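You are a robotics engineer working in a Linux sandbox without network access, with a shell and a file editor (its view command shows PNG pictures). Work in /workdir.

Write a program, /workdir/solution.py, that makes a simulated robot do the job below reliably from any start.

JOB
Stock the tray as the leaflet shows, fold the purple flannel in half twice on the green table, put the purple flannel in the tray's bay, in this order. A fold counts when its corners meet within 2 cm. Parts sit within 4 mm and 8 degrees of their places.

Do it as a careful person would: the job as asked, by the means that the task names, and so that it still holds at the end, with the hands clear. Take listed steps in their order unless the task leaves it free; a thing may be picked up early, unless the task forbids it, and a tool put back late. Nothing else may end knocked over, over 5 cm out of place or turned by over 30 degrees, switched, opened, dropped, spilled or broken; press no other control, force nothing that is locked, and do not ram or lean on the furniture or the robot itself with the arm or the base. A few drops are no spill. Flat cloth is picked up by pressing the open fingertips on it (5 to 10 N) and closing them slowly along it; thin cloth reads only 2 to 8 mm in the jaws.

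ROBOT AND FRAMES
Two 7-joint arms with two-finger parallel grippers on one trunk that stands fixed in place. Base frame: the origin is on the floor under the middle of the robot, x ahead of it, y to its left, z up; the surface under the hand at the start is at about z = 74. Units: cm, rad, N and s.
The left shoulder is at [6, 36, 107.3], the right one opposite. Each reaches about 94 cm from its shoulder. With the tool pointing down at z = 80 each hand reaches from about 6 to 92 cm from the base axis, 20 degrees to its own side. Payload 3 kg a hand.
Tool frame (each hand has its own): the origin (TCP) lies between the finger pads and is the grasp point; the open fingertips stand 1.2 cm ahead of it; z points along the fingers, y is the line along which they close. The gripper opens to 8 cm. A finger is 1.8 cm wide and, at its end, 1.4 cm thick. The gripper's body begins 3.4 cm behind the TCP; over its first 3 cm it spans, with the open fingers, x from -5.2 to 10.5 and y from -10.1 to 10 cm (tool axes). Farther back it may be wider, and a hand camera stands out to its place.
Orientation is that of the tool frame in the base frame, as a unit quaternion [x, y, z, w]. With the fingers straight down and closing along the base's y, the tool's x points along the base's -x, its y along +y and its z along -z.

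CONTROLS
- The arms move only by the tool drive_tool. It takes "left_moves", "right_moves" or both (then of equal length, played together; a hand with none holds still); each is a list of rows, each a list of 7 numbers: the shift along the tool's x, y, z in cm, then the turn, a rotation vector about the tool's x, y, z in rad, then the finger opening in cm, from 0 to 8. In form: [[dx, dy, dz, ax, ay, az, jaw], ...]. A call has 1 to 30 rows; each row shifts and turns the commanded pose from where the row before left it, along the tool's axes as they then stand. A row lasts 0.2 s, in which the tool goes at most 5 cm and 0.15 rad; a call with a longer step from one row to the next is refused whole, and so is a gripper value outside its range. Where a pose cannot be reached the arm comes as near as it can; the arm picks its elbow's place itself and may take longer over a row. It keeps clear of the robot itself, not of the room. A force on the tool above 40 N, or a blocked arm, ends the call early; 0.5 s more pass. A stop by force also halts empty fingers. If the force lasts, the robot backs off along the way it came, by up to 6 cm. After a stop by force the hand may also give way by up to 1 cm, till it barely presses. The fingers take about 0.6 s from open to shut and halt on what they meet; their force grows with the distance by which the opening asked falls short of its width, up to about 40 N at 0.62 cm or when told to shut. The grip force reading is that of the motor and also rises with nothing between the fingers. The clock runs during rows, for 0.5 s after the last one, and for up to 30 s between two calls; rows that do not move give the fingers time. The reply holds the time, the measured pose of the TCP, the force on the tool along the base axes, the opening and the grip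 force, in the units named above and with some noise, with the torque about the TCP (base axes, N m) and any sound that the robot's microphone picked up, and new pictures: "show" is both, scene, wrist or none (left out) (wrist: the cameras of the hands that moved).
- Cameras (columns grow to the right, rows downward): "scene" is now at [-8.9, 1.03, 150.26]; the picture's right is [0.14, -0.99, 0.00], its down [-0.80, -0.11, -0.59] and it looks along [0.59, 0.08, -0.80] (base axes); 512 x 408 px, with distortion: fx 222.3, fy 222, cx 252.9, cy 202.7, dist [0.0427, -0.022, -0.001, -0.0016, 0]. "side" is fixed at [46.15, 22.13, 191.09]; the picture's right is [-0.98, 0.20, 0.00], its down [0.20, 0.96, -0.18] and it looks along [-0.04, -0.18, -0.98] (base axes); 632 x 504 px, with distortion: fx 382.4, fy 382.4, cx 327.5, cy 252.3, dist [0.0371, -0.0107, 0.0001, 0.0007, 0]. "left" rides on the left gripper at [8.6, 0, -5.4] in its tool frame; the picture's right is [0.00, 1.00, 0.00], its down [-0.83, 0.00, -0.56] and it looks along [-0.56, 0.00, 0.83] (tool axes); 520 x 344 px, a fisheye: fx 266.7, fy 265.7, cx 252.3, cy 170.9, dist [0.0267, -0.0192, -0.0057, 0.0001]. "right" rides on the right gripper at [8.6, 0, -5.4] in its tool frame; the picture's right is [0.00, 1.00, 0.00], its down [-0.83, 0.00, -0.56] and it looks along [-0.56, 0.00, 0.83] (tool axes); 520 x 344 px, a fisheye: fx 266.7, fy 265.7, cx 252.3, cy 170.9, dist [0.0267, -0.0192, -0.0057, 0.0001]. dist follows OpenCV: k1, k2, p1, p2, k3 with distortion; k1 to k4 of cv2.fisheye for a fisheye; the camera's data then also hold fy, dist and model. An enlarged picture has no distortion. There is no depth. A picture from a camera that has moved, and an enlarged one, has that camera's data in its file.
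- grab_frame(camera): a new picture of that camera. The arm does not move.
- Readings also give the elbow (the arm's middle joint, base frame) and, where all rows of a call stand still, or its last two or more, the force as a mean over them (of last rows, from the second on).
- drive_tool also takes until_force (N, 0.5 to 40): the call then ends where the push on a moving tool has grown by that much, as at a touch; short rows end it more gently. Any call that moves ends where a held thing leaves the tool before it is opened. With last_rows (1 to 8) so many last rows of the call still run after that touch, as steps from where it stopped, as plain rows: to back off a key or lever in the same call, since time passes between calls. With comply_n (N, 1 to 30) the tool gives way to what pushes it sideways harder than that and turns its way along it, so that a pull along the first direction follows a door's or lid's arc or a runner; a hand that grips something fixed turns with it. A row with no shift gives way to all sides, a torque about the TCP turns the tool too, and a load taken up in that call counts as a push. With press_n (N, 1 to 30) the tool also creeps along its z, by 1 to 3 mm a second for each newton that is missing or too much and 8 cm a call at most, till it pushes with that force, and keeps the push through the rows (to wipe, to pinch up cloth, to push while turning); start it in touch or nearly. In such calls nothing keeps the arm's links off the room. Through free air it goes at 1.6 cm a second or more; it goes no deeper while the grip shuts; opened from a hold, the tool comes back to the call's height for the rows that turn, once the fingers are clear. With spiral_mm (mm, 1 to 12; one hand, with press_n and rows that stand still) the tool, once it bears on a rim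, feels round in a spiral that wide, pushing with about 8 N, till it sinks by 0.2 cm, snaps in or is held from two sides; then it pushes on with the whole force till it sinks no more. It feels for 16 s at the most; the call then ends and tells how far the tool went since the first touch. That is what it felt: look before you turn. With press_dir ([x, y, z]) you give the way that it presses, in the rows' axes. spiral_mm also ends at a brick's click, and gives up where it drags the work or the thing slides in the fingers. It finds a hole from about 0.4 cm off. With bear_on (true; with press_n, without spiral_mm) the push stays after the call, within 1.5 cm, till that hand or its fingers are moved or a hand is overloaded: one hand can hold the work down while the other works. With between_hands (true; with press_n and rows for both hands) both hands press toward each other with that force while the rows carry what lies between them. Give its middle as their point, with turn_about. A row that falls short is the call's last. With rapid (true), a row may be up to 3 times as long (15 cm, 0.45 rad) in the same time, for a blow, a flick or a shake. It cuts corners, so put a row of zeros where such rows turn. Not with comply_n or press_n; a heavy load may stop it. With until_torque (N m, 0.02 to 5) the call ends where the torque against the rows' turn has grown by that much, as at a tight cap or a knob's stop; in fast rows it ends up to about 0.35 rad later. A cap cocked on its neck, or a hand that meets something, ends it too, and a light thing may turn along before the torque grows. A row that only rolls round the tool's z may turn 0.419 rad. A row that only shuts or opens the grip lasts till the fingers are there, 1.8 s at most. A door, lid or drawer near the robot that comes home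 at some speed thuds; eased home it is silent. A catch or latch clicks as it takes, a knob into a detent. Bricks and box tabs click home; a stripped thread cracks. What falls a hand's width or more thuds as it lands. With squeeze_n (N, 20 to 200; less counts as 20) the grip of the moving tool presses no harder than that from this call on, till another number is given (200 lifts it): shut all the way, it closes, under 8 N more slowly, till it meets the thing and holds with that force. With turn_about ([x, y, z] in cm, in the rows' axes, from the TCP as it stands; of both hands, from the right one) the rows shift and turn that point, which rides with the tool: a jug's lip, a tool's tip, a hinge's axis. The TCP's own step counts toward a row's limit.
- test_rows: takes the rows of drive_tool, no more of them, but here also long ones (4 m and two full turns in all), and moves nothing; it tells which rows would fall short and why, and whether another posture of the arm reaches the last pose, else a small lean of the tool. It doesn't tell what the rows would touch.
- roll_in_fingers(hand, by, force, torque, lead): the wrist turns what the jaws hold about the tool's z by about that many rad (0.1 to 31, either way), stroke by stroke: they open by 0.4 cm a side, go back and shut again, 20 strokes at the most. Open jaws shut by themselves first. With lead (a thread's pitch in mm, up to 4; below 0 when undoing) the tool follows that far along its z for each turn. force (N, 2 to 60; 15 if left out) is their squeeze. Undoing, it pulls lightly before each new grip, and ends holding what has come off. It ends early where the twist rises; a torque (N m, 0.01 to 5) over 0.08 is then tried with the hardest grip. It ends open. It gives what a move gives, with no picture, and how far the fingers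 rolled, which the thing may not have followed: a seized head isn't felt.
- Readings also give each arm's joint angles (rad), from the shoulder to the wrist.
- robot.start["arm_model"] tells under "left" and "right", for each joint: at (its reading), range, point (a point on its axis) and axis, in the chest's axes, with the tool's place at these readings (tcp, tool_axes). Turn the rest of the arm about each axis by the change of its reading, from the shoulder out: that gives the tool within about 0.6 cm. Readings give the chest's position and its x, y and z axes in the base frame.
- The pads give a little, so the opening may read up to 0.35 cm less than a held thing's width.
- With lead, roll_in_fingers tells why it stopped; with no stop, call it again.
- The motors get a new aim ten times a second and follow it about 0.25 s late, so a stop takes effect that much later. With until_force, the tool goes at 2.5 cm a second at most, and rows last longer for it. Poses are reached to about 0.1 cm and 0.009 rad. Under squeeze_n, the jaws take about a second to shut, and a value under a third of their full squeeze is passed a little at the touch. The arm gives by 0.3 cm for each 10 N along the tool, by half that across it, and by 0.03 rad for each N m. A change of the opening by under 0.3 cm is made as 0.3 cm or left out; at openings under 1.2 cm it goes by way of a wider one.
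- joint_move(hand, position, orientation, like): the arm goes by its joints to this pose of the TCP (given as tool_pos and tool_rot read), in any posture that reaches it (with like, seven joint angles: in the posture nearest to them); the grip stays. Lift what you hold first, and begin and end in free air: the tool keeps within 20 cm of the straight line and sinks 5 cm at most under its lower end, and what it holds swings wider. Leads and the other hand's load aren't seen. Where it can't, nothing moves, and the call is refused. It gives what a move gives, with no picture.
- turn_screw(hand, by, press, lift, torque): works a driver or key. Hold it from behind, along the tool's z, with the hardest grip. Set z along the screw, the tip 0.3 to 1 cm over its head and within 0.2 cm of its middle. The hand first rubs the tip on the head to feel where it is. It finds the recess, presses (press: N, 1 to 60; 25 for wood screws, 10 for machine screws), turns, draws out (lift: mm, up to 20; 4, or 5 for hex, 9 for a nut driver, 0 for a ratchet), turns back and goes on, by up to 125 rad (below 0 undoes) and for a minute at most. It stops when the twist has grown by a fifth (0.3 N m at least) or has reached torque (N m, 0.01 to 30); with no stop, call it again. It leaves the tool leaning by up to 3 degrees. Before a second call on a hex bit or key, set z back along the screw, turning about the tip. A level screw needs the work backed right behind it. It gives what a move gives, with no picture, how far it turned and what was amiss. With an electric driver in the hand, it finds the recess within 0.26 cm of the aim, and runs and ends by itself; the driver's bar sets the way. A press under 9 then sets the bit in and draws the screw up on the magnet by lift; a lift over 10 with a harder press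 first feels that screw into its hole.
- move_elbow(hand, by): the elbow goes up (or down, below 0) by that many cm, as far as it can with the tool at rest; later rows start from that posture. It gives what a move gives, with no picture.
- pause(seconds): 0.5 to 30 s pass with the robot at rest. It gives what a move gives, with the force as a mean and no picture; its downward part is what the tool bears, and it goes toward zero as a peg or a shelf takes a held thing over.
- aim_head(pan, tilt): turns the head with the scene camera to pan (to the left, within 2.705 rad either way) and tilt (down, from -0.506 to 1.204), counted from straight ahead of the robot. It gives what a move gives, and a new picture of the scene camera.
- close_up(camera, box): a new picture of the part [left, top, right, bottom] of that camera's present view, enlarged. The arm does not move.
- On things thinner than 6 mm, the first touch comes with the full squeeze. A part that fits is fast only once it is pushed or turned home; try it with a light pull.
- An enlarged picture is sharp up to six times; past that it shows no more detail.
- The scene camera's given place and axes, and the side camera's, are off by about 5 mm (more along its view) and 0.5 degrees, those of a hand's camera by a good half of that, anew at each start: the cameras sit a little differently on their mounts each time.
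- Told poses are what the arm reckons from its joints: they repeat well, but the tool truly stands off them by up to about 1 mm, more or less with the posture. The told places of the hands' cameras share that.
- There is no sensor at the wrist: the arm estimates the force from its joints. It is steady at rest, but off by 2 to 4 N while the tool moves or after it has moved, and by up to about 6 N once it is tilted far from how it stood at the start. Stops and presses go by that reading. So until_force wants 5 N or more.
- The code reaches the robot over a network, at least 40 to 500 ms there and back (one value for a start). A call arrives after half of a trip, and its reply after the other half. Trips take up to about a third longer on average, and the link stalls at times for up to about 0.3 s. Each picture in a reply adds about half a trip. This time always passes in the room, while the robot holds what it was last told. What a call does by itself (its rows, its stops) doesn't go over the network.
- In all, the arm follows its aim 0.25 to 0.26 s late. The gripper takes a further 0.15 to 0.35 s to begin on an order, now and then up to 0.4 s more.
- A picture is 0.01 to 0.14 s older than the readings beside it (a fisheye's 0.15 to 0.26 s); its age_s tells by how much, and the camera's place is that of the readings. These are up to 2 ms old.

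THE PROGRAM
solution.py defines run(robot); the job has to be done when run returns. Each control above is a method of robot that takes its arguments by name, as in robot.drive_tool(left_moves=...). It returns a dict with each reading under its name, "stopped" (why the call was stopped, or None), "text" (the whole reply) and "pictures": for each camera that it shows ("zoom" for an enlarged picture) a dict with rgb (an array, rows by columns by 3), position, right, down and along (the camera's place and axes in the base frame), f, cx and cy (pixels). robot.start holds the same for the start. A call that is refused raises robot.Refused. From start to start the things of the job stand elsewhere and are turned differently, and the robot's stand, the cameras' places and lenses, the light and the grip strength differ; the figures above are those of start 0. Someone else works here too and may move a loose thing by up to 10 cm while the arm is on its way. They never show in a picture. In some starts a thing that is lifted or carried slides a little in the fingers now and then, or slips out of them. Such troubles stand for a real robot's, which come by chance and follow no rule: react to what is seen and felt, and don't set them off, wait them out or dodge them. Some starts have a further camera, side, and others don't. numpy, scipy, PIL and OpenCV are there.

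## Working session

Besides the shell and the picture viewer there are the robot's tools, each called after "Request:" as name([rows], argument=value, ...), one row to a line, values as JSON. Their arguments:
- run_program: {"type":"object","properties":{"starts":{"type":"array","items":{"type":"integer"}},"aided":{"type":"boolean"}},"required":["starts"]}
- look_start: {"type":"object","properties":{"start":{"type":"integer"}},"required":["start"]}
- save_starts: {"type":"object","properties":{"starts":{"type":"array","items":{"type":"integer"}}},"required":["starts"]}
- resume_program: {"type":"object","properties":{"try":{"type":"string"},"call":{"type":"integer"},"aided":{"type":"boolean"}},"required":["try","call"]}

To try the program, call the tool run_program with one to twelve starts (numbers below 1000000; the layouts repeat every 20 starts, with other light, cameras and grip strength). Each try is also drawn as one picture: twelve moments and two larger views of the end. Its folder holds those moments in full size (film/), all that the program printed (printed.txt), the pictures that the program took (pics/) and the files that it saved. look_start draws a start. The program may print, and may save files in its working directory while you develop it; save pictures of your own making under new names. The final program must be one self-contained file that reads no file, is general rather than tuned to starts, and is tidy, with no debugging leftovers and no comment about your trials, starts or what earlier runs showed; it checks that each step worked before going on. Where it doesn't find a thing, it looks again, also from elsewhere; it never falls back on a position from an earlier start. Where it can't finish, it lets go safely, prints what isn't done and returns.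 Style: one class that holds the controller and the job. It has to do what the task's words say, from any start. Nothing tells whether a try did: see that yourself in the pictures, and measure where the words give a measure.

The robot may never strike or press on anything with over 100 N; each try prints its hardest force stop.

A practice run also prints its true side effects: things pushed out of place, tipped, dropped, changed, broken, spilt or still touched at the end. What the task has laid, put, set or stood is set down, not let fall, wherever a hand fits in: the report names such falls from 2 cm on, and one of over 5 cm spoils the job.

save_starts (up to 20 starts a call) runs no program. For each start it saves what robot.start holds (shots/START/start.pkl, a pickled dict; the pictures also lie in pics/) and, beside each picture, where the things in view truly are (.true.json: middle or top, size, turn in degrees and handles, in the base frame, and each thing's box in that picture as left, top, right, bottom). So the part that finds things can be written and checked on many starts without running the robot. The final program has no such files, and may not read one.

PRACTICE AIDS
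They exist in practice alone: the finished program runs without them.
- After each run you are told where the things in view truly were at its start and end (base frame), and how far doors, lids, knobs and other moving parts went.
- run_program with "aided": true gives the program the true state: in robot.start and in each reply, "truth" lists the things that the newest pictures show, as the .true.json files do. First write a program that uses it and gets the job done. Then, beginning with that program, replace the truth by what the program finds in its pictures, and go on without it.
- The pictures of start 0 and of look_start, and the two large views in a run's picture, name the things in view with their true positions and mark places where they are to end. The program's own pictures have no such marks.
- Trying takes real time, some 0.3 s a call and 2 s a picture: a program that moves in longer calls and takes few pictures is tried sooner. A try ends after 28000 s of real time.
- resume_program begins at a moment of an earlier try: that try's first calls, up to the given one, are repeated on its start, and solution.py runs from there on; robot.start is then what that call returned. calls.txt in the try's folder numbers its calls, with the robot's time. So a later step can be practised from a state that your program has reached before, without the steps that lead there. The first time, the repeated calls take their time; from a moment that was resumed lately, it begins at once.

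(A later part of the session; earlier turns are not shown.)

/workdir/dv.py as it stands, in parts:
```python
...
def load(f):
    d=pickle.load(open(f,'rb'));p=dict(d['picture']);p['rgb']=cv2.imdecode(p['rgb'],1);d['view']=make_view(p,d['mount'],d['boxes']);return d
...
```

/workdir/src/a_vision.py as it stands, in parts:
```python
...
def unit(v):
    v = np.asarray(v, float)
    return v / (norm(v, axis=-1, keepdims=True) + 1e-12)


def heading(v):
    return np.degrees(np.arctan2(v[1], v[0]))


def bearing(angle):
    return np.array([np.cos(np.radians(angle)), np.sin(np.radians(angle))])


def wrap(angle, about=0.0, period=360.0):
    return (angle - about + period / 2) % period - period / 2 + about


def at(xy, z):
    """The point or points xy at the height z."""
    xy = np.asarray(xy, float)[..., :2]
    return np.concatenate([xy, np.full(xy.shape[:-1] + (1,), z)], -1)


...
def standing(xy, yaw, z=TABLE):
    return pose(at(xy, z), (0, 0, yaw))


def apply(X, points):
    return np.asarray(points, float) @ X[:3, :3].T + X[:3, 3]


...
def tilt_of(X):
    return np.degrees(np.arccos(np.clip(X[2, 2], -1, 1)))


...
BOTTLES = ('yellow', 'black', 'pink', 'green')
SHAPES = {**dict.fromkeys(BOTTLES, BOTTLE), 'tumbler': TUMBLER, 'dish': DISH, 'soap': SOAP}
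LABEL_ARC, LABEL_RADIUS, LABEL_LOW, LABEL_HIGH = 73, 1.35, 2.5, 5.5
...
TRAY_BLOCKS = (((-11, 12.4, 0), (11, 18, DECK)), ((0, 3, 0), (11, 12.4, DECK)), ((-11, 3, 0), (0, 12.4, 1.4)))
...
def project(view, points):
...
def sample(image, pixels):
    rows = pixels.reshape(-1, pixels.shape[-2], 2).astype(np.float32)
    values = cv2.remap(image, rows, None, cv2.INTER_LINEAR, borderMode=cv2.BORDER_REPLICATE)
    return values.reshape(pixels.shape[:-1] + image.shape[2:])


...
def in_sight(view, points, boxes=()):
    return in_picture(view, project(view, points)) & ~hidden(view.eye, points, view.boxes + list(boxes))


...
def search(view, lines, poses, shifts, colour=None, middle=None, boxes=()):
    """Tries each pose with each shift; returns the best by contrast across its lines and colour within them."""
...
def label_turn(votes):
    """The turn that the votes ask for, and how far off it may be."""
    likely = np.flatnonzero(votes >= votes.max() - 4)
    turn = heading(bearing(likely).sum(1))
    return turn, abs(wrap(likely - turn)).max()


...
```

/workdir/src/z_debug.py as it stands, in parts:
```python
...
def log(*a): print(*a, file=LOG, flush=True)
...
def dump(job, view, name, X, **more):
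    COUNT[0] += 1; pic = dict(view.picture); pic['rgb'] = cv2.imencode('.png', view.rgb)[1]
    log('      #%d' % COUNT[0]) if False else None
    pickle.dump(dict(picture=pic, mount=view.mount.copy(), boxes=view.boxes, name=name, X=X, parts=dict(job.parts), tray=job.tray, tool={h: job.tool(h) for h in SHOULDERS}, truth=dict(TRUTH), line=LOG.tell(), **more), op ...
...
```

```bash
cd /workdir; for s in 53 56 58 60; do echo "== $s"; awk '/^state/{exit} /^(yellow|black|pink|green|tumbler|dish|soap) t|check|LOST|STOP|SHORT|not seen|no plan|FINAL|down|calibrate/{print}' runs/025_start$s/log.txt | cut -c1-110 | grep -v 'down (0, 0) above -0' ; done
```

```text
== 53
calibrate left [-0.01  0.2   0.51  0.31 -0.08  0.11] 0.97 E[0.08 0.03 0.  ] y0 t0/0
calibrate scene [-0.06  0.08 -0.58 -0.12  0.35  0.47] 1.00 E[0.08 0.03 0.  ] y0 t0/0
yellow t 31.5
  down (0, 0) above 0.37 [1.9, 0.9, 0.7]
  check [-8.18 22.33  0.  ] turn 141.7 doubt 83
black t 62.0
  down (0, 0) above 0.19 [0.6, 0.4, 1.0]
  check [  7.24 -19.84  -0.6 ] turn 31.2 doubt 56
pink t 86.8
  down (0, 0) above 0.31 [0.8, 0.9, 1.6]
  check [21.64 52.29 -0.6 ] turn 123.7 doubt 78
green t 111.0
yellow t 129.1
  down (0, 0) above 0.25 [0.8, 0.3, 1.2]
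  check [-0.13  0.04  0.  ] turn -2.6 doubt 12
black t 164.8
  down (0, 0) above 0.13 [0.6, 1.1, 0.9]
  check [-0.05 -0.12  0.  ] turn 2.0 doubt 12
pink t 199.6
  down (0, 0) above 1.59 [0.0, -0.2, -1.5]
  down (-0.13, 0) above 1.83 [0.6, 0.3, -0.5]
  down (0.13, 0) above 0.23 [0.8, 0.5, 1.8]
  check [ 0.01 -0.    0.  ] turn 2.0 doubt 12
green t 242.6
  down (0, 0) above 0.20 [0.3, 0.4, -0.4]
  check [-0.06 -0.07  0.  ] turn 2.8 doubt 12
tumbler t 273.5
  down (0, 0) above 0.08 [1.2, -0.5, 1.1]
  check [ 0.13 -0.02  0.  ] turn 0.0 doubt 0
dish t 296.4
  down (0, 0) above 0.75 [1.0, -1.1, -0.9]
  down (-0.13, 0) above -0.01 [0.7, -0.7, 0.8]
  check [-0.11 -0.05  0.  ] turn 0.3 doubt 0
soap t 336.6
  down (0, 0) above 0.03 [0.4, -1.0, 0.0]
  check [-0.24 -0.34  0.  ] turn 1.0 doubt 0
FINAL yellow [-0.1  0.   0. ] yaw 0.0 tilt 0
FINAL black [-0.1 -0.2  0. ] yaw 0.0 tilt 0
FINAL pink [-0.  -0.1  0. ] yaw 1.0 tilt 0
FINAL green [-0.1 -0.1  0. ] yaw 0.0 tilt 0
FINAL tumbler [0.1 0.  0. ] yaw 75.0 tilt 0
FINAL dish [-0.1   0.08  0.  ] yaw 180.0 tilt 0
FINAL soap [-0.2  -0.32  0.  ] yaw 1.0 tilt 0
calibrate right [ 0.05 -0.14 -0.69 -0.09  0.23  0.6 ] 0.80 E[0.13 0.06 0.  ] y0 t0/0
== 56
calibrate left [-0.05  0.2  -0.15 -0.06 -0.32  0.07] 0.97 E[0.13 0.   0.  ] y0 t0/0
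calibrate scene [-0.29  0.1   0.84  0.28 -0.46 -0.23] 0.99 E[0.13 0.   0.  ] y0 t0/0
yellow t 29.0
  down (0, 0) above 0.22 [1.8, -1.9, 0.6]
  check [-8.14 22.32  0.  ] turn 161.8 doubt 79
black t 55.6
  down (0, 0) above 0.24 [0.5, 0.5, 2.1]
  check [-0.06  0.02  0.  ] turn -28.7 doubt 26
pink t 94.6
  down (0, 0) above 0.08 [1.0, -2.9, 0.6]
  check [ 0.01 -0.02  0.  ] turn 2.2 doubt 13
green t 125.5
  down (0, 0) above 0.04 [1.7, -0.3, 1.9]
  check [ 8.09 43.07 -0.6 ] turn -90.8 doubt 16
yellow t 149.1
  down (0, 0) above 0.14 [1.2, -0.1, 1.4]
  check [-0.    0.05  0.  ] turn 4.3 doubt 13
green t 178.0
  down (0, 0) above 0.11 [2.7, -0.6, 0.9]
  check [ 0.   -0.12  0.  ] turn 26.4 doubt 28
tumbler t 201.0
  down (0, 0) above 0.05 [2.9, -0.4, 1.1]
  check [ -5.16 -15.28   0.  ] turn 0.0 doubt 0
tumbler t 222.6
  down (0, 0) above 0.10 [0.3, -1.2, 0.1]
  check [-0.05 -0.05  0.  ] turn 0.0 doubt 0
dish t 241.3
  check [-0.01  0.09  0.  ] turn -0.1 doubt 0
soap t 276.2
  down (0, 0) above 0.02 [1.7, 0.1, -0.5]
  check [-0.14 -0.05  0.  ] turn 3.2 doubt 0
FINAL yellow [-0.1  0.   0. ] yaw 0.0 tilt 0
FINAL black [-0.1  0.   0. ] yaw 1.0 tilt 0
FINAL pink [-0.  -0.1  0. ] yaw 1.0 tilt 0
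FINAL green [-0.  -0.2  0. ] yaw 0.0 tilt 0
FINAL tumbler [0. 0. 0.] yaw 71.0 tilt 0
FINAL dish [0.   0.18 0.  ] yaw 180.0 tilt 0
FINAL soap [-0.1  -0.02  0.  ] yaw 184.0 tilt 0
calibrate right [-0.3   0.5  -0.07  0.4  -0.39  0.1 ] 0.95 E[0.14 0.01 0.  ] y0 t0/0
== 58
calibrate left [ 0.09 -0.24  0.25  0.08 -0.05 -0.15] 0.97 E[0.08 0.08 0.  ] y0 t0/0
calibrate scene [-0.49  0.31 -0.29  0.02  0.2   0.05] 0.98 E[0.08 0.08 0.  ] y0 t0/0
yellow t 34.8
  down (0, 0) above 0.13 [0.6, 0.6, -0.6]
  check [-8.04 22.2   0.  ] turn -27.5 doubt 40
black t 70.2
  down (0, 0) above 0.18 [1.1, 0.1, 1.0]
  check [ -2.78 -19.98  -0.6 ] turn 28.0 doubt 39
pink t 96.9
  down (0, 0) above 0.22 [0.3, 0.0, 0.2]
  check [-0.03  0.08  0.  ] turn -0.2 doubt 12
green t 129.9
  down (0, 0) above 1.60 [-0.7, -0.1, 0.7]
  down (-0.13, 0) above 1.72 [-0.8, 0.4, 0.0]
  down (0.13, 0) above 0.19 [0.0, 0.2, 0.6]
  check [-0.02  0.03  0.  ] turn 3.1 doubt 14
yellow t 169.9
  down (0, 0) above 0.11 [1.3, -1.5, 0.8]
  check [ 0.04 -0.06  0.  ] turn 5.8 doubt 12
black t 199.8
  down (0, 0) above 0.18 [-0.3, 1.4, 1.4]
  check [-0.    0.02  0.  ] turn -1.1 doubt 14
tumbler t 229.1
  down (0, 0) above 0.05 [0.2, -0.8, 0.1]
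  check [0.01 0.06 0.  ] turn 0.0 doubt 0
dish t 254.3
  check [0.06 0.13 0.  ] turn -0.1 doubt 0
soap t 296.4
  check [-0.26  0.05  0.  ] turn 1.1 doubt 0
FINAL yellow [ 0.  -0.1  0. ] yaw 2.0 tilt 0
FINAL black [ 0.  -0.1  0. ] yaw 2.0 tilt 0
FINAL pink [ 0. -0.  0.] yaw 0.0 tilt 0
FINAL green [-0.1  0.   0. ] yaw 0.0 tilt 0
FINAL tumbler [0.  0.2 0. ] yaw -41.0 tilt 0
FINAL dish [0.1  0.18 0.  ] yaw 0.0 tilt 0
FINAL soap [-0.2   0.08  0.  ] yaw 181.0 tilt 0
calibrate right [ 0.45 -0.13 -0.43  0.13  0.76  0.63] 0.75 E[0.08 0.11 0.  ] y0 t0/0
== 60
calibrate left [-0.14 -0.15 -0.3   0.33 -0.16  0.32] 0.97 E[0.06 0.03 0.  ] y1 t0/0
calibrate scene [ 0.13  0.25 -0.27 -0.04  0.32  0.26] 1.00 E[0.06 0.03 0.  ] y1 t0/0
yellow t 36.1
  STOP stopped in row 1 (left hand): the held thing left the tool; the commanded pose is now the measured one
  down (0, 0) above 2.32 [3.0, 0.7, 2.6]
  check [-0.12 -0.36  0.43] turn 176.7 doubt 0
black t 82.7
  down (0, 0) above 0.17 [-0.7, -0.5, 1.6]
  check [-0.09  0.03  0.  ] turn 0.0 doubt 12
pink t 111.2
  down (0, 0) above 0.18 [0.8, 0.1, 2.6]
  check [-0.09  0.01  0.  ] turn 0.2 doubt 12
green t 149.8
  down (0, 0) above 0.09 [-0.4, -1.2, 1.8]
  check [-0.08  0.08  0.  ] turn -0.0 doubt 12
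yellow t 190.7
  check [-7.94 22.07  0.  ] turn -98.8 doubt 12
yellow t 219.3
  down (0, 0) above 0.22 [1.6, -0.4, 1.2]
  check [-0.1  -0.02  0.  ] turn 0.2 doubt 12
tumbler t 244.3
  down (0, 0) above 0.07 [-1.5, 1.8, 2.2]
  check [-0.01 -0.04  0.  ] turn 0.0 doubt 0
dish t 268.0
dish t 278.9
  down (0, 0) above 0.03 [1.0, 0.1, -0.1]
  check [-0.09  0.03  0.  ] turn -0.0 doubt 0
soap t 319.0
  STOP stopped in row 14 (left hand): the held thing left the tool; the commanded pose is now the measured one
  LOST 0.61
  check [  1.89 -21.46   1.3 ] turn -0.4 doubt 0
soap t 338.8
  down (0, 0) above 0.19 [-0.9, -0.9, 1.0]
  check [-13.43 -46.3   -1.1 ] turn 29.8 doubt 0
soap t 370.4
  down (0, 0) above 0.00 [0.7, -0.1, 0.1]
  check [-0.25 -0.13  0.  ] turn 1.4 doubt 0
FINAL yellow [-0.1 -0.1  0. ] yaw -1.0 tilt 0
FINAL black [-0.1 -0.1  0. ] yaw 2.0 tilt 0
FINAL pink [-0.1 -0.1  0. ] yaw -2.0 tilt 0
FINAL green [-0.1 -0.   0. ] yaw 0.0 tilt 0
FINAL tumbler [0.  0.1 0. ] yaw -77.0 tilt 0
FINAL dish [-0.1   0.08  0.  ] yaw 180.0 tilt 0
FINAL soap [-0.2  -0.12 -0.  ] yaw 182.0 tilt 180
calibrate right [-0.48 -0.34 -1.05  0.19 -0.29  0.19] 0.76 E[0.06 0.05 0.  ] y1 t0/0
```

```bash
cd /workdir; cat t12.py; cat > t14.py <<'E'
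from dv import *
NM = {'yellow': 'little yellow bottle', 'black': 'little black bottle', 'pink': 'little pink bottle', 'green': 'little green bottle'}
import os
def items(runs,pat):
    for run in runs:
        L=open(run+'/log.txt','rb').read()
        for f in sorted(glob.glob(run+'/d*.pkl')):
            d=pickle.load(open(f,'rb'))
            if d['name'] in BOTTLES:
                nxt=L[d['line']:d['line']+200].decode().splitlines()[0] if len(L)>d['line'] else ''
                line=L[:d['line']].decode().splitlines()[-1]
                if re.search(pat,line+' | '+nxt+' '+d['name']): yield f,line,nxt
if __name__=='__main__':
    out=[]
    for f,line,nxt in items(['runs/025_start%d'%k for k in (50,51,52,54)],'label turn.*black'):
        d=load(f);print(f,line[:60],nxt[:60]);v=d['view'];im=v.rgb[60:344,130:390]
        out.append(cv2.resize(np.uint8(255*(im/255.)**.7),None,fx=1.8,fy=1.8,interpolation=cv2.INTER_CUBIC))
    out=out[:6]
    while len(out)%3: out.append(out[0]*0)
    cv2.imwrite('v/a.png',np.vstack([np.hstack(out[i:i+3]) for i in range(0,len(out),3)])[...,::-1])
E
python3 t14.py
```

```text
from dv import *
np.set_printoptions(precision=2,suppress=True,linewidth=200)
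NM={b:'little %s bottle'%b for b in BOTTLES}
def items():
    for run in sorted(glob.glob('runs/02[134]_*')):
        L=open(run+'/log.txt','rb').read()
        for f in sorted(glob.glob(run+'/d*.pkl')):
            d=pickle.load(open(f,'rb'))
            if d['name'] in BOTTLES and d['X'] is not None:
                line=L[:d['line']].decode().splitlines()[-1]
                t=d['truth'].get(NM[d['name']])
                if 'sight' in line and t and t['tilt']<3 and tilt_of(d['X'])<5: yield f,t
if __name__=='__main__':
    R=[]
    for f,t in items():
        d=load(f);v=d['view'];X=standing(d['X'][:2,3],t['yaw']-90,d['X'][2,3])
        boxes=[(Y,SHAPES[n].low,SHAPES[n].high) for n,Y in d['parts'].items() if n!=d['name']]+[(d['tray'],*b) for b in TRAY_BLOCKS]
        turn,doubt=label_turn(label_votes(v,X,boxes));e=apply(inv(X),v.eye)
        R.append((f,d['name'],turn,doubt,heading(e),norm(e[:2]),e[2],X[2,3]))
    pickle.dump(R,open('lab.pkl','wb'))
    A=np.array([r[2:] for r in R]);print(len(A))
    for lo,hi in ((0,3),(3,6),(6,12),(12,30),(30,200)):
        m=(A[:,1]>=lo)&(A[:,1]<hi);print(lo,hi,m.sum(),'err pct',np.percentile(abs(A[m,0]),(50,90,100)) if m.any() else '', 'mean',A[m,0].mean())
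    for r in R:
        if abs(r[2])>r[3]+5: print(r[0][5:],r[1],np.array(r[2:]).round(1))
runs/025_start50/d009.pkl   held 0.68 0.73 0.78 dev [-0.04  0.12 -0.17][0. 1. 1.] E[-0   label turn 15 doubt 5 E[-0.06  0.14  0.  ] y18 t0/0
runs/025_start51/d010.pkl   held 0.69 0.81 0.56 dev [ 0.26  0.02 -0.31][ 0. -1.  0.] E   label turn 4 doubt 8 E[ 0.   -0.11  0.  ] y-10 t0/0
runs/025_start52/d010.pkl   held 0.75 0.85 0.86 dev [ 0.04  0.05 -0.14][-0. -0.  1.] E   label turn 23 doubt 11 E[0.04 0.06 0.  ] y25 t0/0
runs/025_start52/d027.pkl   held 0.75 0.86 0.85 dev [ 0.02 -0.03 -0.1 ][ 0. -0.  1.] E   label turn 25 doubt 4 E[-0.02 -0.01  0.  ] y28 t0/0
runs/025_start52/d030.pkl   held 0.74 0.84 0.42 dev [ 0.09 -0.04 -0.13][-0. -0.  1.] E   label turn 0 doubt 11 E[0.   0.02 0.  ] y3 t0/0
runs/025_start54/d010.pkl   held 0.75 0.74 0.74 dev [-0.07  0.03 -0.01][ 0.  1. -0.] E   label turn 0 doubt 2 E[-0.06 -0.07  0.  ] y2 t0/0
```

View /workdir/v/a.png

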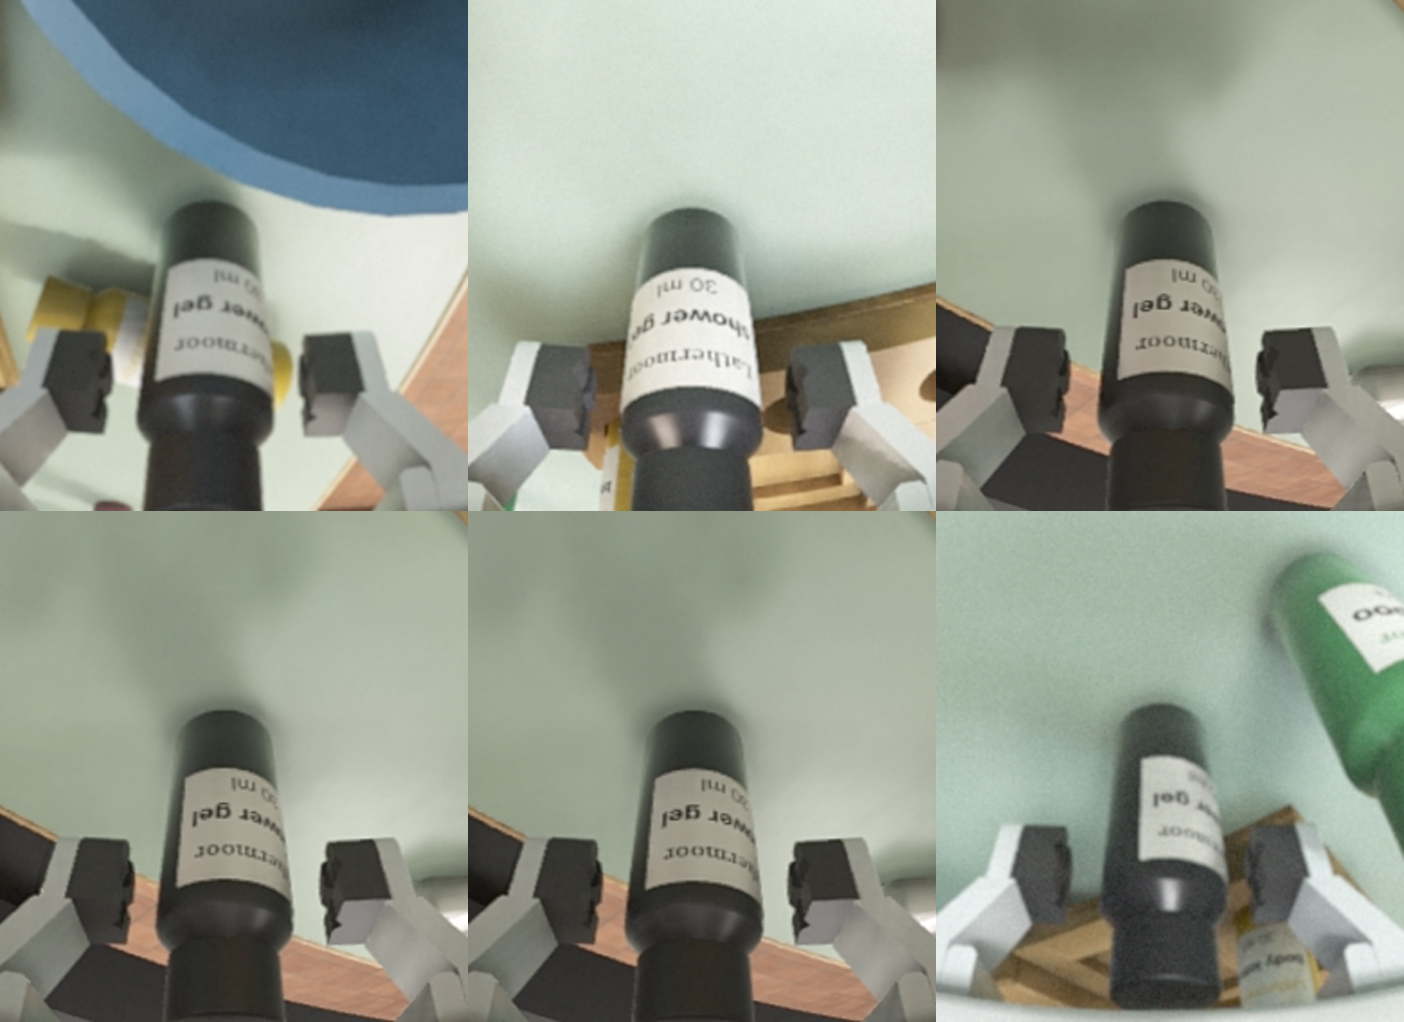

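```bash
cd /workdir; cat > t15.py <<'E'
from t14 import *
np.set_printoptions(precision=2,suppress=True,linewidth=200)
R=[]
for f,line,nxt in items(sorted(glob.glob('runs/02[45]_*')),r'(held.*label turn|sight)'):
    d=load(f);t=d['truth'].get(NM[d['name']])
    if not t or t['tilt']>3 or d['X'] is None or tilt_of(d['X'])>5: continue
    v=d['view'];X=standing(d['X'][:2,3],t['yaw']-90,t['centre'][2]-4)
    boxes=[(Y,SHAPES[n].low,SHAPES[n].high) for n,Y in d['parts'].items() if n!=d['name']]+[(d['tray'],*b) for b in TRAY_BLOCKS]
    angles=np.arange(360.);around=LABEL_RADIUS*bearing(angles).T
    def band(h):
        P=apply(X,np.stack([at(around,z) for z in h]));return sample(v.tone,project(v,P)),in_sight(v,P,boxes).all(0)
    (p,ps),(b,bs)=band(np.linspace(4.4,5.3,10)),band(np.linspace(5.68,5.9,3))
    e=apply(inv(X),v.eye);fac=(unit(around)*unit(e[:2]-around)).sum(1)
    R.append(dict(f=f,name=d['name'],held='held' in line,p=np.median(p,0),b=np.median(b,0),seen=ps&bs,fac=fac,e=e,E=X[:2,3]-t['centre'][:2]))
pickle.dump(R,open('lab.pkl','wb'));print(len(R))
E
python3 t15.py; cat > t16.py <<'E'
from dv import *
np.set_printoptions(precision=2,suppress=True,linewidth=200)
R=pickle.load(open('lab.pkl','rb'));angles=np.arange(360.);K=np.where(abs(wrap(angles[:,None]-angles))<LABEL_ARC,1,-1)
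def old(r): return np.clip(((r['p']-r['b']).max(1)-.07)/.04,-1,1)*(r['seen']&(r['fac']>.35))
def new(k,lim=.35):
    def f(r):
        ok=r['seen']&(r['fac']>lim);c=(r['p']-r['b']).max(1)
        if not ok.any(): return c*0
        th=max(.07,k*np.percentile(c[ok],90));return np.clip((c/th-1)*1.75,-1,1)*ok
    return f
for nm,fn in (('old',old),('.35',new(.35)),('.45',new(.45)),('.55',new(.55)),('.45/.3',new(.45,.3)),('.45/.45',new(.45,.45))):
    for held in (1,0):
        A=np.array([label_turn(K@fn(r)) for r in R if r['held']==held]);m=A[:,1]<12
        print(nm,held,len(A),m.sum(),np.percentile(abs(A[m,0]),(50,90,97,100)),'beyond',(abs(A[:,0])>A[:,1]+6).sum())
for r in R:
    t,d=label_turn(K@new(.45)(r))
    if (r['held'] and abs(t)>4) or abs(t)>d+6: print(r['f'][5:],r['name'],r['held'],round(t),round(d),'eye az %.0f'%heading(r['e']),r['e'],r['E'])
E
python3 t16.py
```

```text
463
old 1 51 37 [5.5  7.7  8.92 9.  ] beyond 7
old 0 412 254 [  6.    10.85  13.5  157.  ] beyond 112
.35 1 51 49 [4.  6.  6.5 6.5] beyond 0
.35 0 412 274 [  4.5    8.     9.91 157.  ] beyond 50
.45 1 51 49 [3.  5.  5.  5.5] beyond 0
.45 0 412 298 [  3.75   7.15  11.54 157.  ] beyond 21
.55 1 51 49 [2.5 4.  4.  5. ] beyond 0
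.55 0 412 312 [  2.5    5.     6.84 157.  ] beyond 18
.45/.3 1 51 50 [3.  5.  5.  5.5] beyond 0
.45/.3 0 412 320 [  4.     7.55  12.22 157.  ] beyond 24
.45/.45 1 51 49 [3.  5.  5.  5.5] beyond 0
.45/.45 0 412 283 [  3.5   6.5   9.  157. ] beyond 18
024_start38/d028.pkl black False -60 44 eye az -75 [ 0.72 -2.65 20.77] [0.06 0.02]
024_start45/d003.pkl yellow False 27 16 eye az 92 [-0.12  2.98 20.45] [0.01 0.03]
024_start45/d014.pkl black False 14 8 eye az 43 [ 3.87  3.65 29.38] [0.01 0.07]
024_start45/d030.pkl pink False 134 66 eye az -46 [ 1.99 -2.06 20.42] [-0.03  0.03]
024_start45/d033.pkl pink False 15 8 eye az -40 [ 2.27 -1.92 20.49] [-0.02  0.06]
024_start45/d034.pkl pink False 134 66 eye az -46 [ 2.07 -2.17 20.39] [0.02 0.03]
024_start45/d037.pkl pink False 136 68 eye az -44 [ 2.01 -1.93 20.43] [-0.02  0.09]
024_start46/d031.pkl green False 27 19 eye az 23 [ 7.87  3.3  18.36] [-0.02  0.03]
024_start47/d023.pkl green False -69 26 eye az -131 [-1.92 -2.23 20.44] [0.08 0.03]
024_start47/d024.pkl green False -104 94 eye az -127 [-1.73 -2.32 20.42] [0.05 0.03]
024_start47/d025.pkl green False -67 22 eye az -126 [-1.7  -2.36 20.51] [0.07 0.03]
024_start47/d028.pkl green False -120 57 eye az -121 [-1.29 -2.12 20.45] [ 0.17 -0.03]
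025_start50/d004.pkl yellow True -5 2 eye az -42 [ 6.32 -5.72 10.65] [0.01 0.16]
025_start50/d017.pkl pink True 180 180 eye az -33 [ 7.03 -4.53 10.71] [0.06 0.13]
025_start51/d010.pkl black True -4 14 eye az -4 [ 8.13 -0.55 10.33] [0.04 0.1 ]
025_start53/d001.pkl yellow False 157 7 eye az -125 [-1.62 -2.31 20.16] [-0.   -0.06]
025_start53/d002.pkl yellow False 164 19 eye az -123 [-1.59 -2.41 20.07] [-0.01 -0.07]
025_start53/d006.pkl black False -160 36 eye az -164 [-2.83 -0.8  20.07] [ 0.01 -0.05]
025_start53/d007.pkl black False -157 33 eye az -159 [-2.66 -1.04 20.07] [ 0.01 -0.05]
025_start53/d010.pkl black False -156 46 eye az -160 [-2.36 -0.85 20.14] [ 0.06 -0.08]
025_start54/d003.pkl yellow True -5 2 eye az -39 [ 6.63 -5.44 11.48] [-0.15  0.16]
025_start54/d017.pkl pink True 5 3 eye az 31 [ 7.42  4.43 11.43] [-0.04  0.  ]
025_start54/d024.pkl green True 5 3 eye az 34 [ 7.24  4.9  11.45] [-0.07  0.05]
025_start56/d001.pkl yellow False 115 10 eye az 158 [-2.85  1.17 20.6 ] [ 0.02 -0.08]
025_start56/d002.pkl yellow False 110 13 eye az 158 [-2.73  1.1  20.7 ] [ 0.01 -0.11]
025_start56/d009.pkl black True -5 2 eye az -32 [ 7.05 -4.43 10.93] [-0.03 -0.09]
025_start56/d021.pkl green False 76 31 eye az 75 [ 0.8   2.98 20.79] [ 0.1  -0.07]
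025_start56/d022.pkl green False 62 35 eye az 65 [ 1.27  2.74 20.69] [ 0.12 -0.09]
025_start57/d018.pkl pink True -5 4 eye az -31 [ 7.35 -4.4  11.14] [0.   0.21]
025_start59/d004.pkl yellow True -5 2 eye az -62 [ 3.97 -7.53 10.67] [-0.06 -0.02]
025_start60/d003.pkl yellow True 5 3 eye az 32 [ 7.43  4.71 10.82] [0.13 0.03]
025_start60/d009.pkl black True -4 2 eye az -41 [ 6.72 -5.87 10.93] [-0.01 -0.1 ]
025_start61/d011.pkl black True -6 2 eye az -32 [ 7.16 -4.47 10.29] [ 0.11 -0.12]
025_start61/d019.pkl pink True -5 3 eye az -30 [ 7.36 -4.24 10.31] [ 0.08 -0.13]
```

```bash
cd /workdir; cat > t16.py <<'E'
from dv import *
np.set_printoptions(precision=2,suppress=True,linewidth=200)
R=pickle.load(open('lab.pkl','rb'));angles=np.arange(360.);around=1.35*bearing(angles).T
def new(k,lim,l3):
    def f(r):
        f3=(at(unit(around),0)*unit(r['e']-at(around,5))).sum(1)
        ok=r['seen']&(r['fac']>lim)&(f3>l3);c=(r['p']-r['b']).max(1)
        if not ok.any(): return c*0
        th=max(.07,k*np.percentile(c[ok],90));return np.clip((c/th-1)*2,-1,1)*ok
    return f
for k,arc,lim,l3 in ((.55,73,.35,0),(.55,75,.35,0),(.55,75,.35,.15),(.55,75,.35,.2),(.5,76,.35,.15),(.6,74.5,.35,.15),(.55,75,.25,.15),(.55,75,0,.2),(.55,75,0,.15)):
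    K=np.where(abs(wrap(angles[:,None]-angles))<arc,1,-1);s=''
    for held in (1,0):
        A=np.array([label_turn(K@new(k,lim,l3)(r)) for r in R if r['held']==held]);m=A[:,1]<12
        s+=' | %d/%d %s beyond %d'%(m.sum(),len(A),np.percentile(abs(A[m,0]),(50,90,97,100)),(abs(A[:,0])>A[:,1]+6).sum())
    print(k,arc,lim,l3,s)
E
python3 t16.py
```

```text
0.55 73 0.35 0  | 49/51 [2.5 3.6 4.  4.5] beyond 0 | 313/412 [  2.5    5.     6.82 157.  ] beyond 19
0.55 75 0.35 0  | 49/51 [0.5  2.   2.28 2.5 ] beyond 0 | 313/412 [  1.5   3.    5.  155. ] beyond 19
0.55 75 0.35 0.15  | 49/51 [0.5  2.   2.28 2.5 ] beyond 0 | 272/412 [ 1.5  3.   3.5 46. ] beyond 2
0.55 75 0.35 0.2  | 49/51 [0.5  2.   2.28 2.5 ] beyond 0 | 267/412 [ 1.5  3.   3.5 46. ] beyond 1
0.5 76 0.35 0.15  | 49/51 [1.   2.5  2.78 3.5 ] beyond 0 | 271/412 [ 1.5  3.   4.  44.5] beyond 2
0.6 74.5 0.35 0.15  | 49/51 [1.  2.  2.5 3. ] beyond 0 | 277/412 [ 1.5  3.   4.  48. ] beyond 7
0.55 75 0.25 0.15  | 49/51 [0.5  2.   2.28 2.5 ] beyond 0 | 280/412 [ 1.5  3.   4.5 88. ] beyond 6
0.55 75 0 0.2  | 49/51 [0.5  2.   2.28 2.5 ] beyond 0 | 267/412 [ 1.5  3.   3.5 46. ] beyond 1
0.55 75 0 0.15  | 50/51 [0.5 2.  2.5 9. ] beyond 0 | 280/412 [ 1.5  3.   4.5 88. ] beyond 6
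```

```bash
cd /workdir; ls runs/025_start50 | grep -v '^d[0-9]'; cat runs/025_start50/printed.txt | tail -20 | cut -c1-300; sed -n 1,60p runs/025_start50/log.txt | cut -c1-150 | head -24; grep -n 'yellow' runs/025_start50/log.txt | cut -c1-120 | sed -n 6,24p
```

```text
calls.txt
film
film.png
log.txt
pics
printed.txt
solution.py
calibrate left [0.35 0.14 0.19 0.02 0.02 0.38] 0.94 E[0.07 0.12 0.  ] y0 t0/0
calibrate scene [ 0.29 -0.    0.43 -0.21 -0.8   0.11] 1.00 E[0.07 0.12 0.  ] y0 t0/0
survey yellow 0.88 E[-0.02 -0.04  0.  ] y60 t0/0
survey soap 0.72 E[0.08 0.1  0.  ] y2 t0/0
survey tumbler 0.87 E[0.15 0.06 0.  ] y0 t0/0
survey pink 0.86 E[-0.05 -0.01  0.  ] y-86 t0/0
survey dish 0.87 E[0.08 0.06 0.  ] y-0 t0/0
survey green 0.87 E[-0.05 -0.11  0.  ] y11 t0/0
survey black 0.87 E[0.02 0.01 0.  ] y117 t0/0
yellow t 33.0
  plan cost 1.8 pitch 0 yaw -20 place yaw -30
  sight yellow 0.78 E[-0.    0.05  0.  ] y37 t0/0
  plan cost 2.2 pitch 0 yaw -163 place yaw 40
  sight yellow 0.79 E[-0.05  0.04  0.  ] y1 t0/0
  plan cost 2.2 pitch 0 yaw 81 place yaw -40
  sight yellow 0.78 E[-0.03  0.06  0.  ] y0 t0/0
  held 0.69 0.74 0.77 dev [-0.03  0.07 -0.09][-0. -1.  2.] E[-0.02  0.07  0.02] y-1 t1/0
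  label turn -2 doubt 2 E[-0.01  0.13  0.  ] y-2 t0/0
  grip 2.62 24.1
  STOP stopped in row 4 (left hand): the held thing left the tool; the commanded pose is now the measured one
  LOST 0.0
  sight yellow 0.80 E[ 0.25 -0.15  1.27] y-26 t118/90
  check [11.98  5.37  3.92] turn -46.4 doubt 0
black t 72.8
22:  sight yellow 0.80 E[ 0.25 -0.15  1.27] y-26 t118/90
74:yellow t 189.9
76:  sight yellow 0.78 E[-0.   -0.04  1.27] y-27 t118/90
78:  sight yellow 0.77 E[0.06 0.11 1.27] y-31 t118/90
79:yellow t 196.9
81:  sight yellow 0.79 E[-0.01 -0.01  1.27] y-27 t118/90
83:  sight yellow 0.76 E[ 0.04 -0.02 -0.07] y-3 t90/90
85:  sight yellow 0.65 E[ 1.38 -0.48 -0.07] y180 t90/90
86:yellow t 208.7
88:  sight yellow 0.89 E[ 0.06  0.03 -0.07] y-180 t90/90
90:  sight yellow 0.92 E[ 0.05  0.   -0.07] y-180 t90/90
91:yellow t 216.7
93:  sight yellow 0.88 E[ 0.07  0.04 -0.07] y-180 t90/90
95:  sight yellow 0.91 E[ 0.05  0.02 -0.07] y-180 t90/90
96:yellow t 223.5
98:  sight yellow 0.90 E[ 0.08  0.04 -0.07] y-180 t90/90
100:  sight yellow 0.91 E[ 0.06  0.03 -0.07] y-180 t90/90
101:yellow t 230.4
103:  sight yellow 0.89 E[ 0.07  0.05 -0.07] y-180 t90/90
```

```bash
cd /workdir; python3 dv.py runs/025_start50 'sight yellow.*/90' 8
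```

```text
d005.pkl   sight yellow 0.80 E[ 0.25 -0.15  1.27] y-26 t118/90
d029.pkl   sight yellow 0.78 E[-0.   -0.04  1.27] y-27 t118/90
d030.pkl   sight yellow 0.77 E[0.06 0.11 1.27] y-31 t118/90
d031.pkl   sight yellow 0.79 E[-0.01 -0.01  1.27] y-27 t118/90
d032.pkl   sight yellow 0.76 E[ 0.04 -0.02 -0.07] y-3 t90/90
d033.pkl   sight yellow 0.65 E[ 1.38 -0.48 -0.07] y180 t90/90
d034.pkl   sight yellow 0.89 E[ 0.06  0.03 -0.07] y-180 t90/90
d035.pkl   sight yellow 0.92 E[ 0.05  0.   -0.07] y-180 t90/90
```

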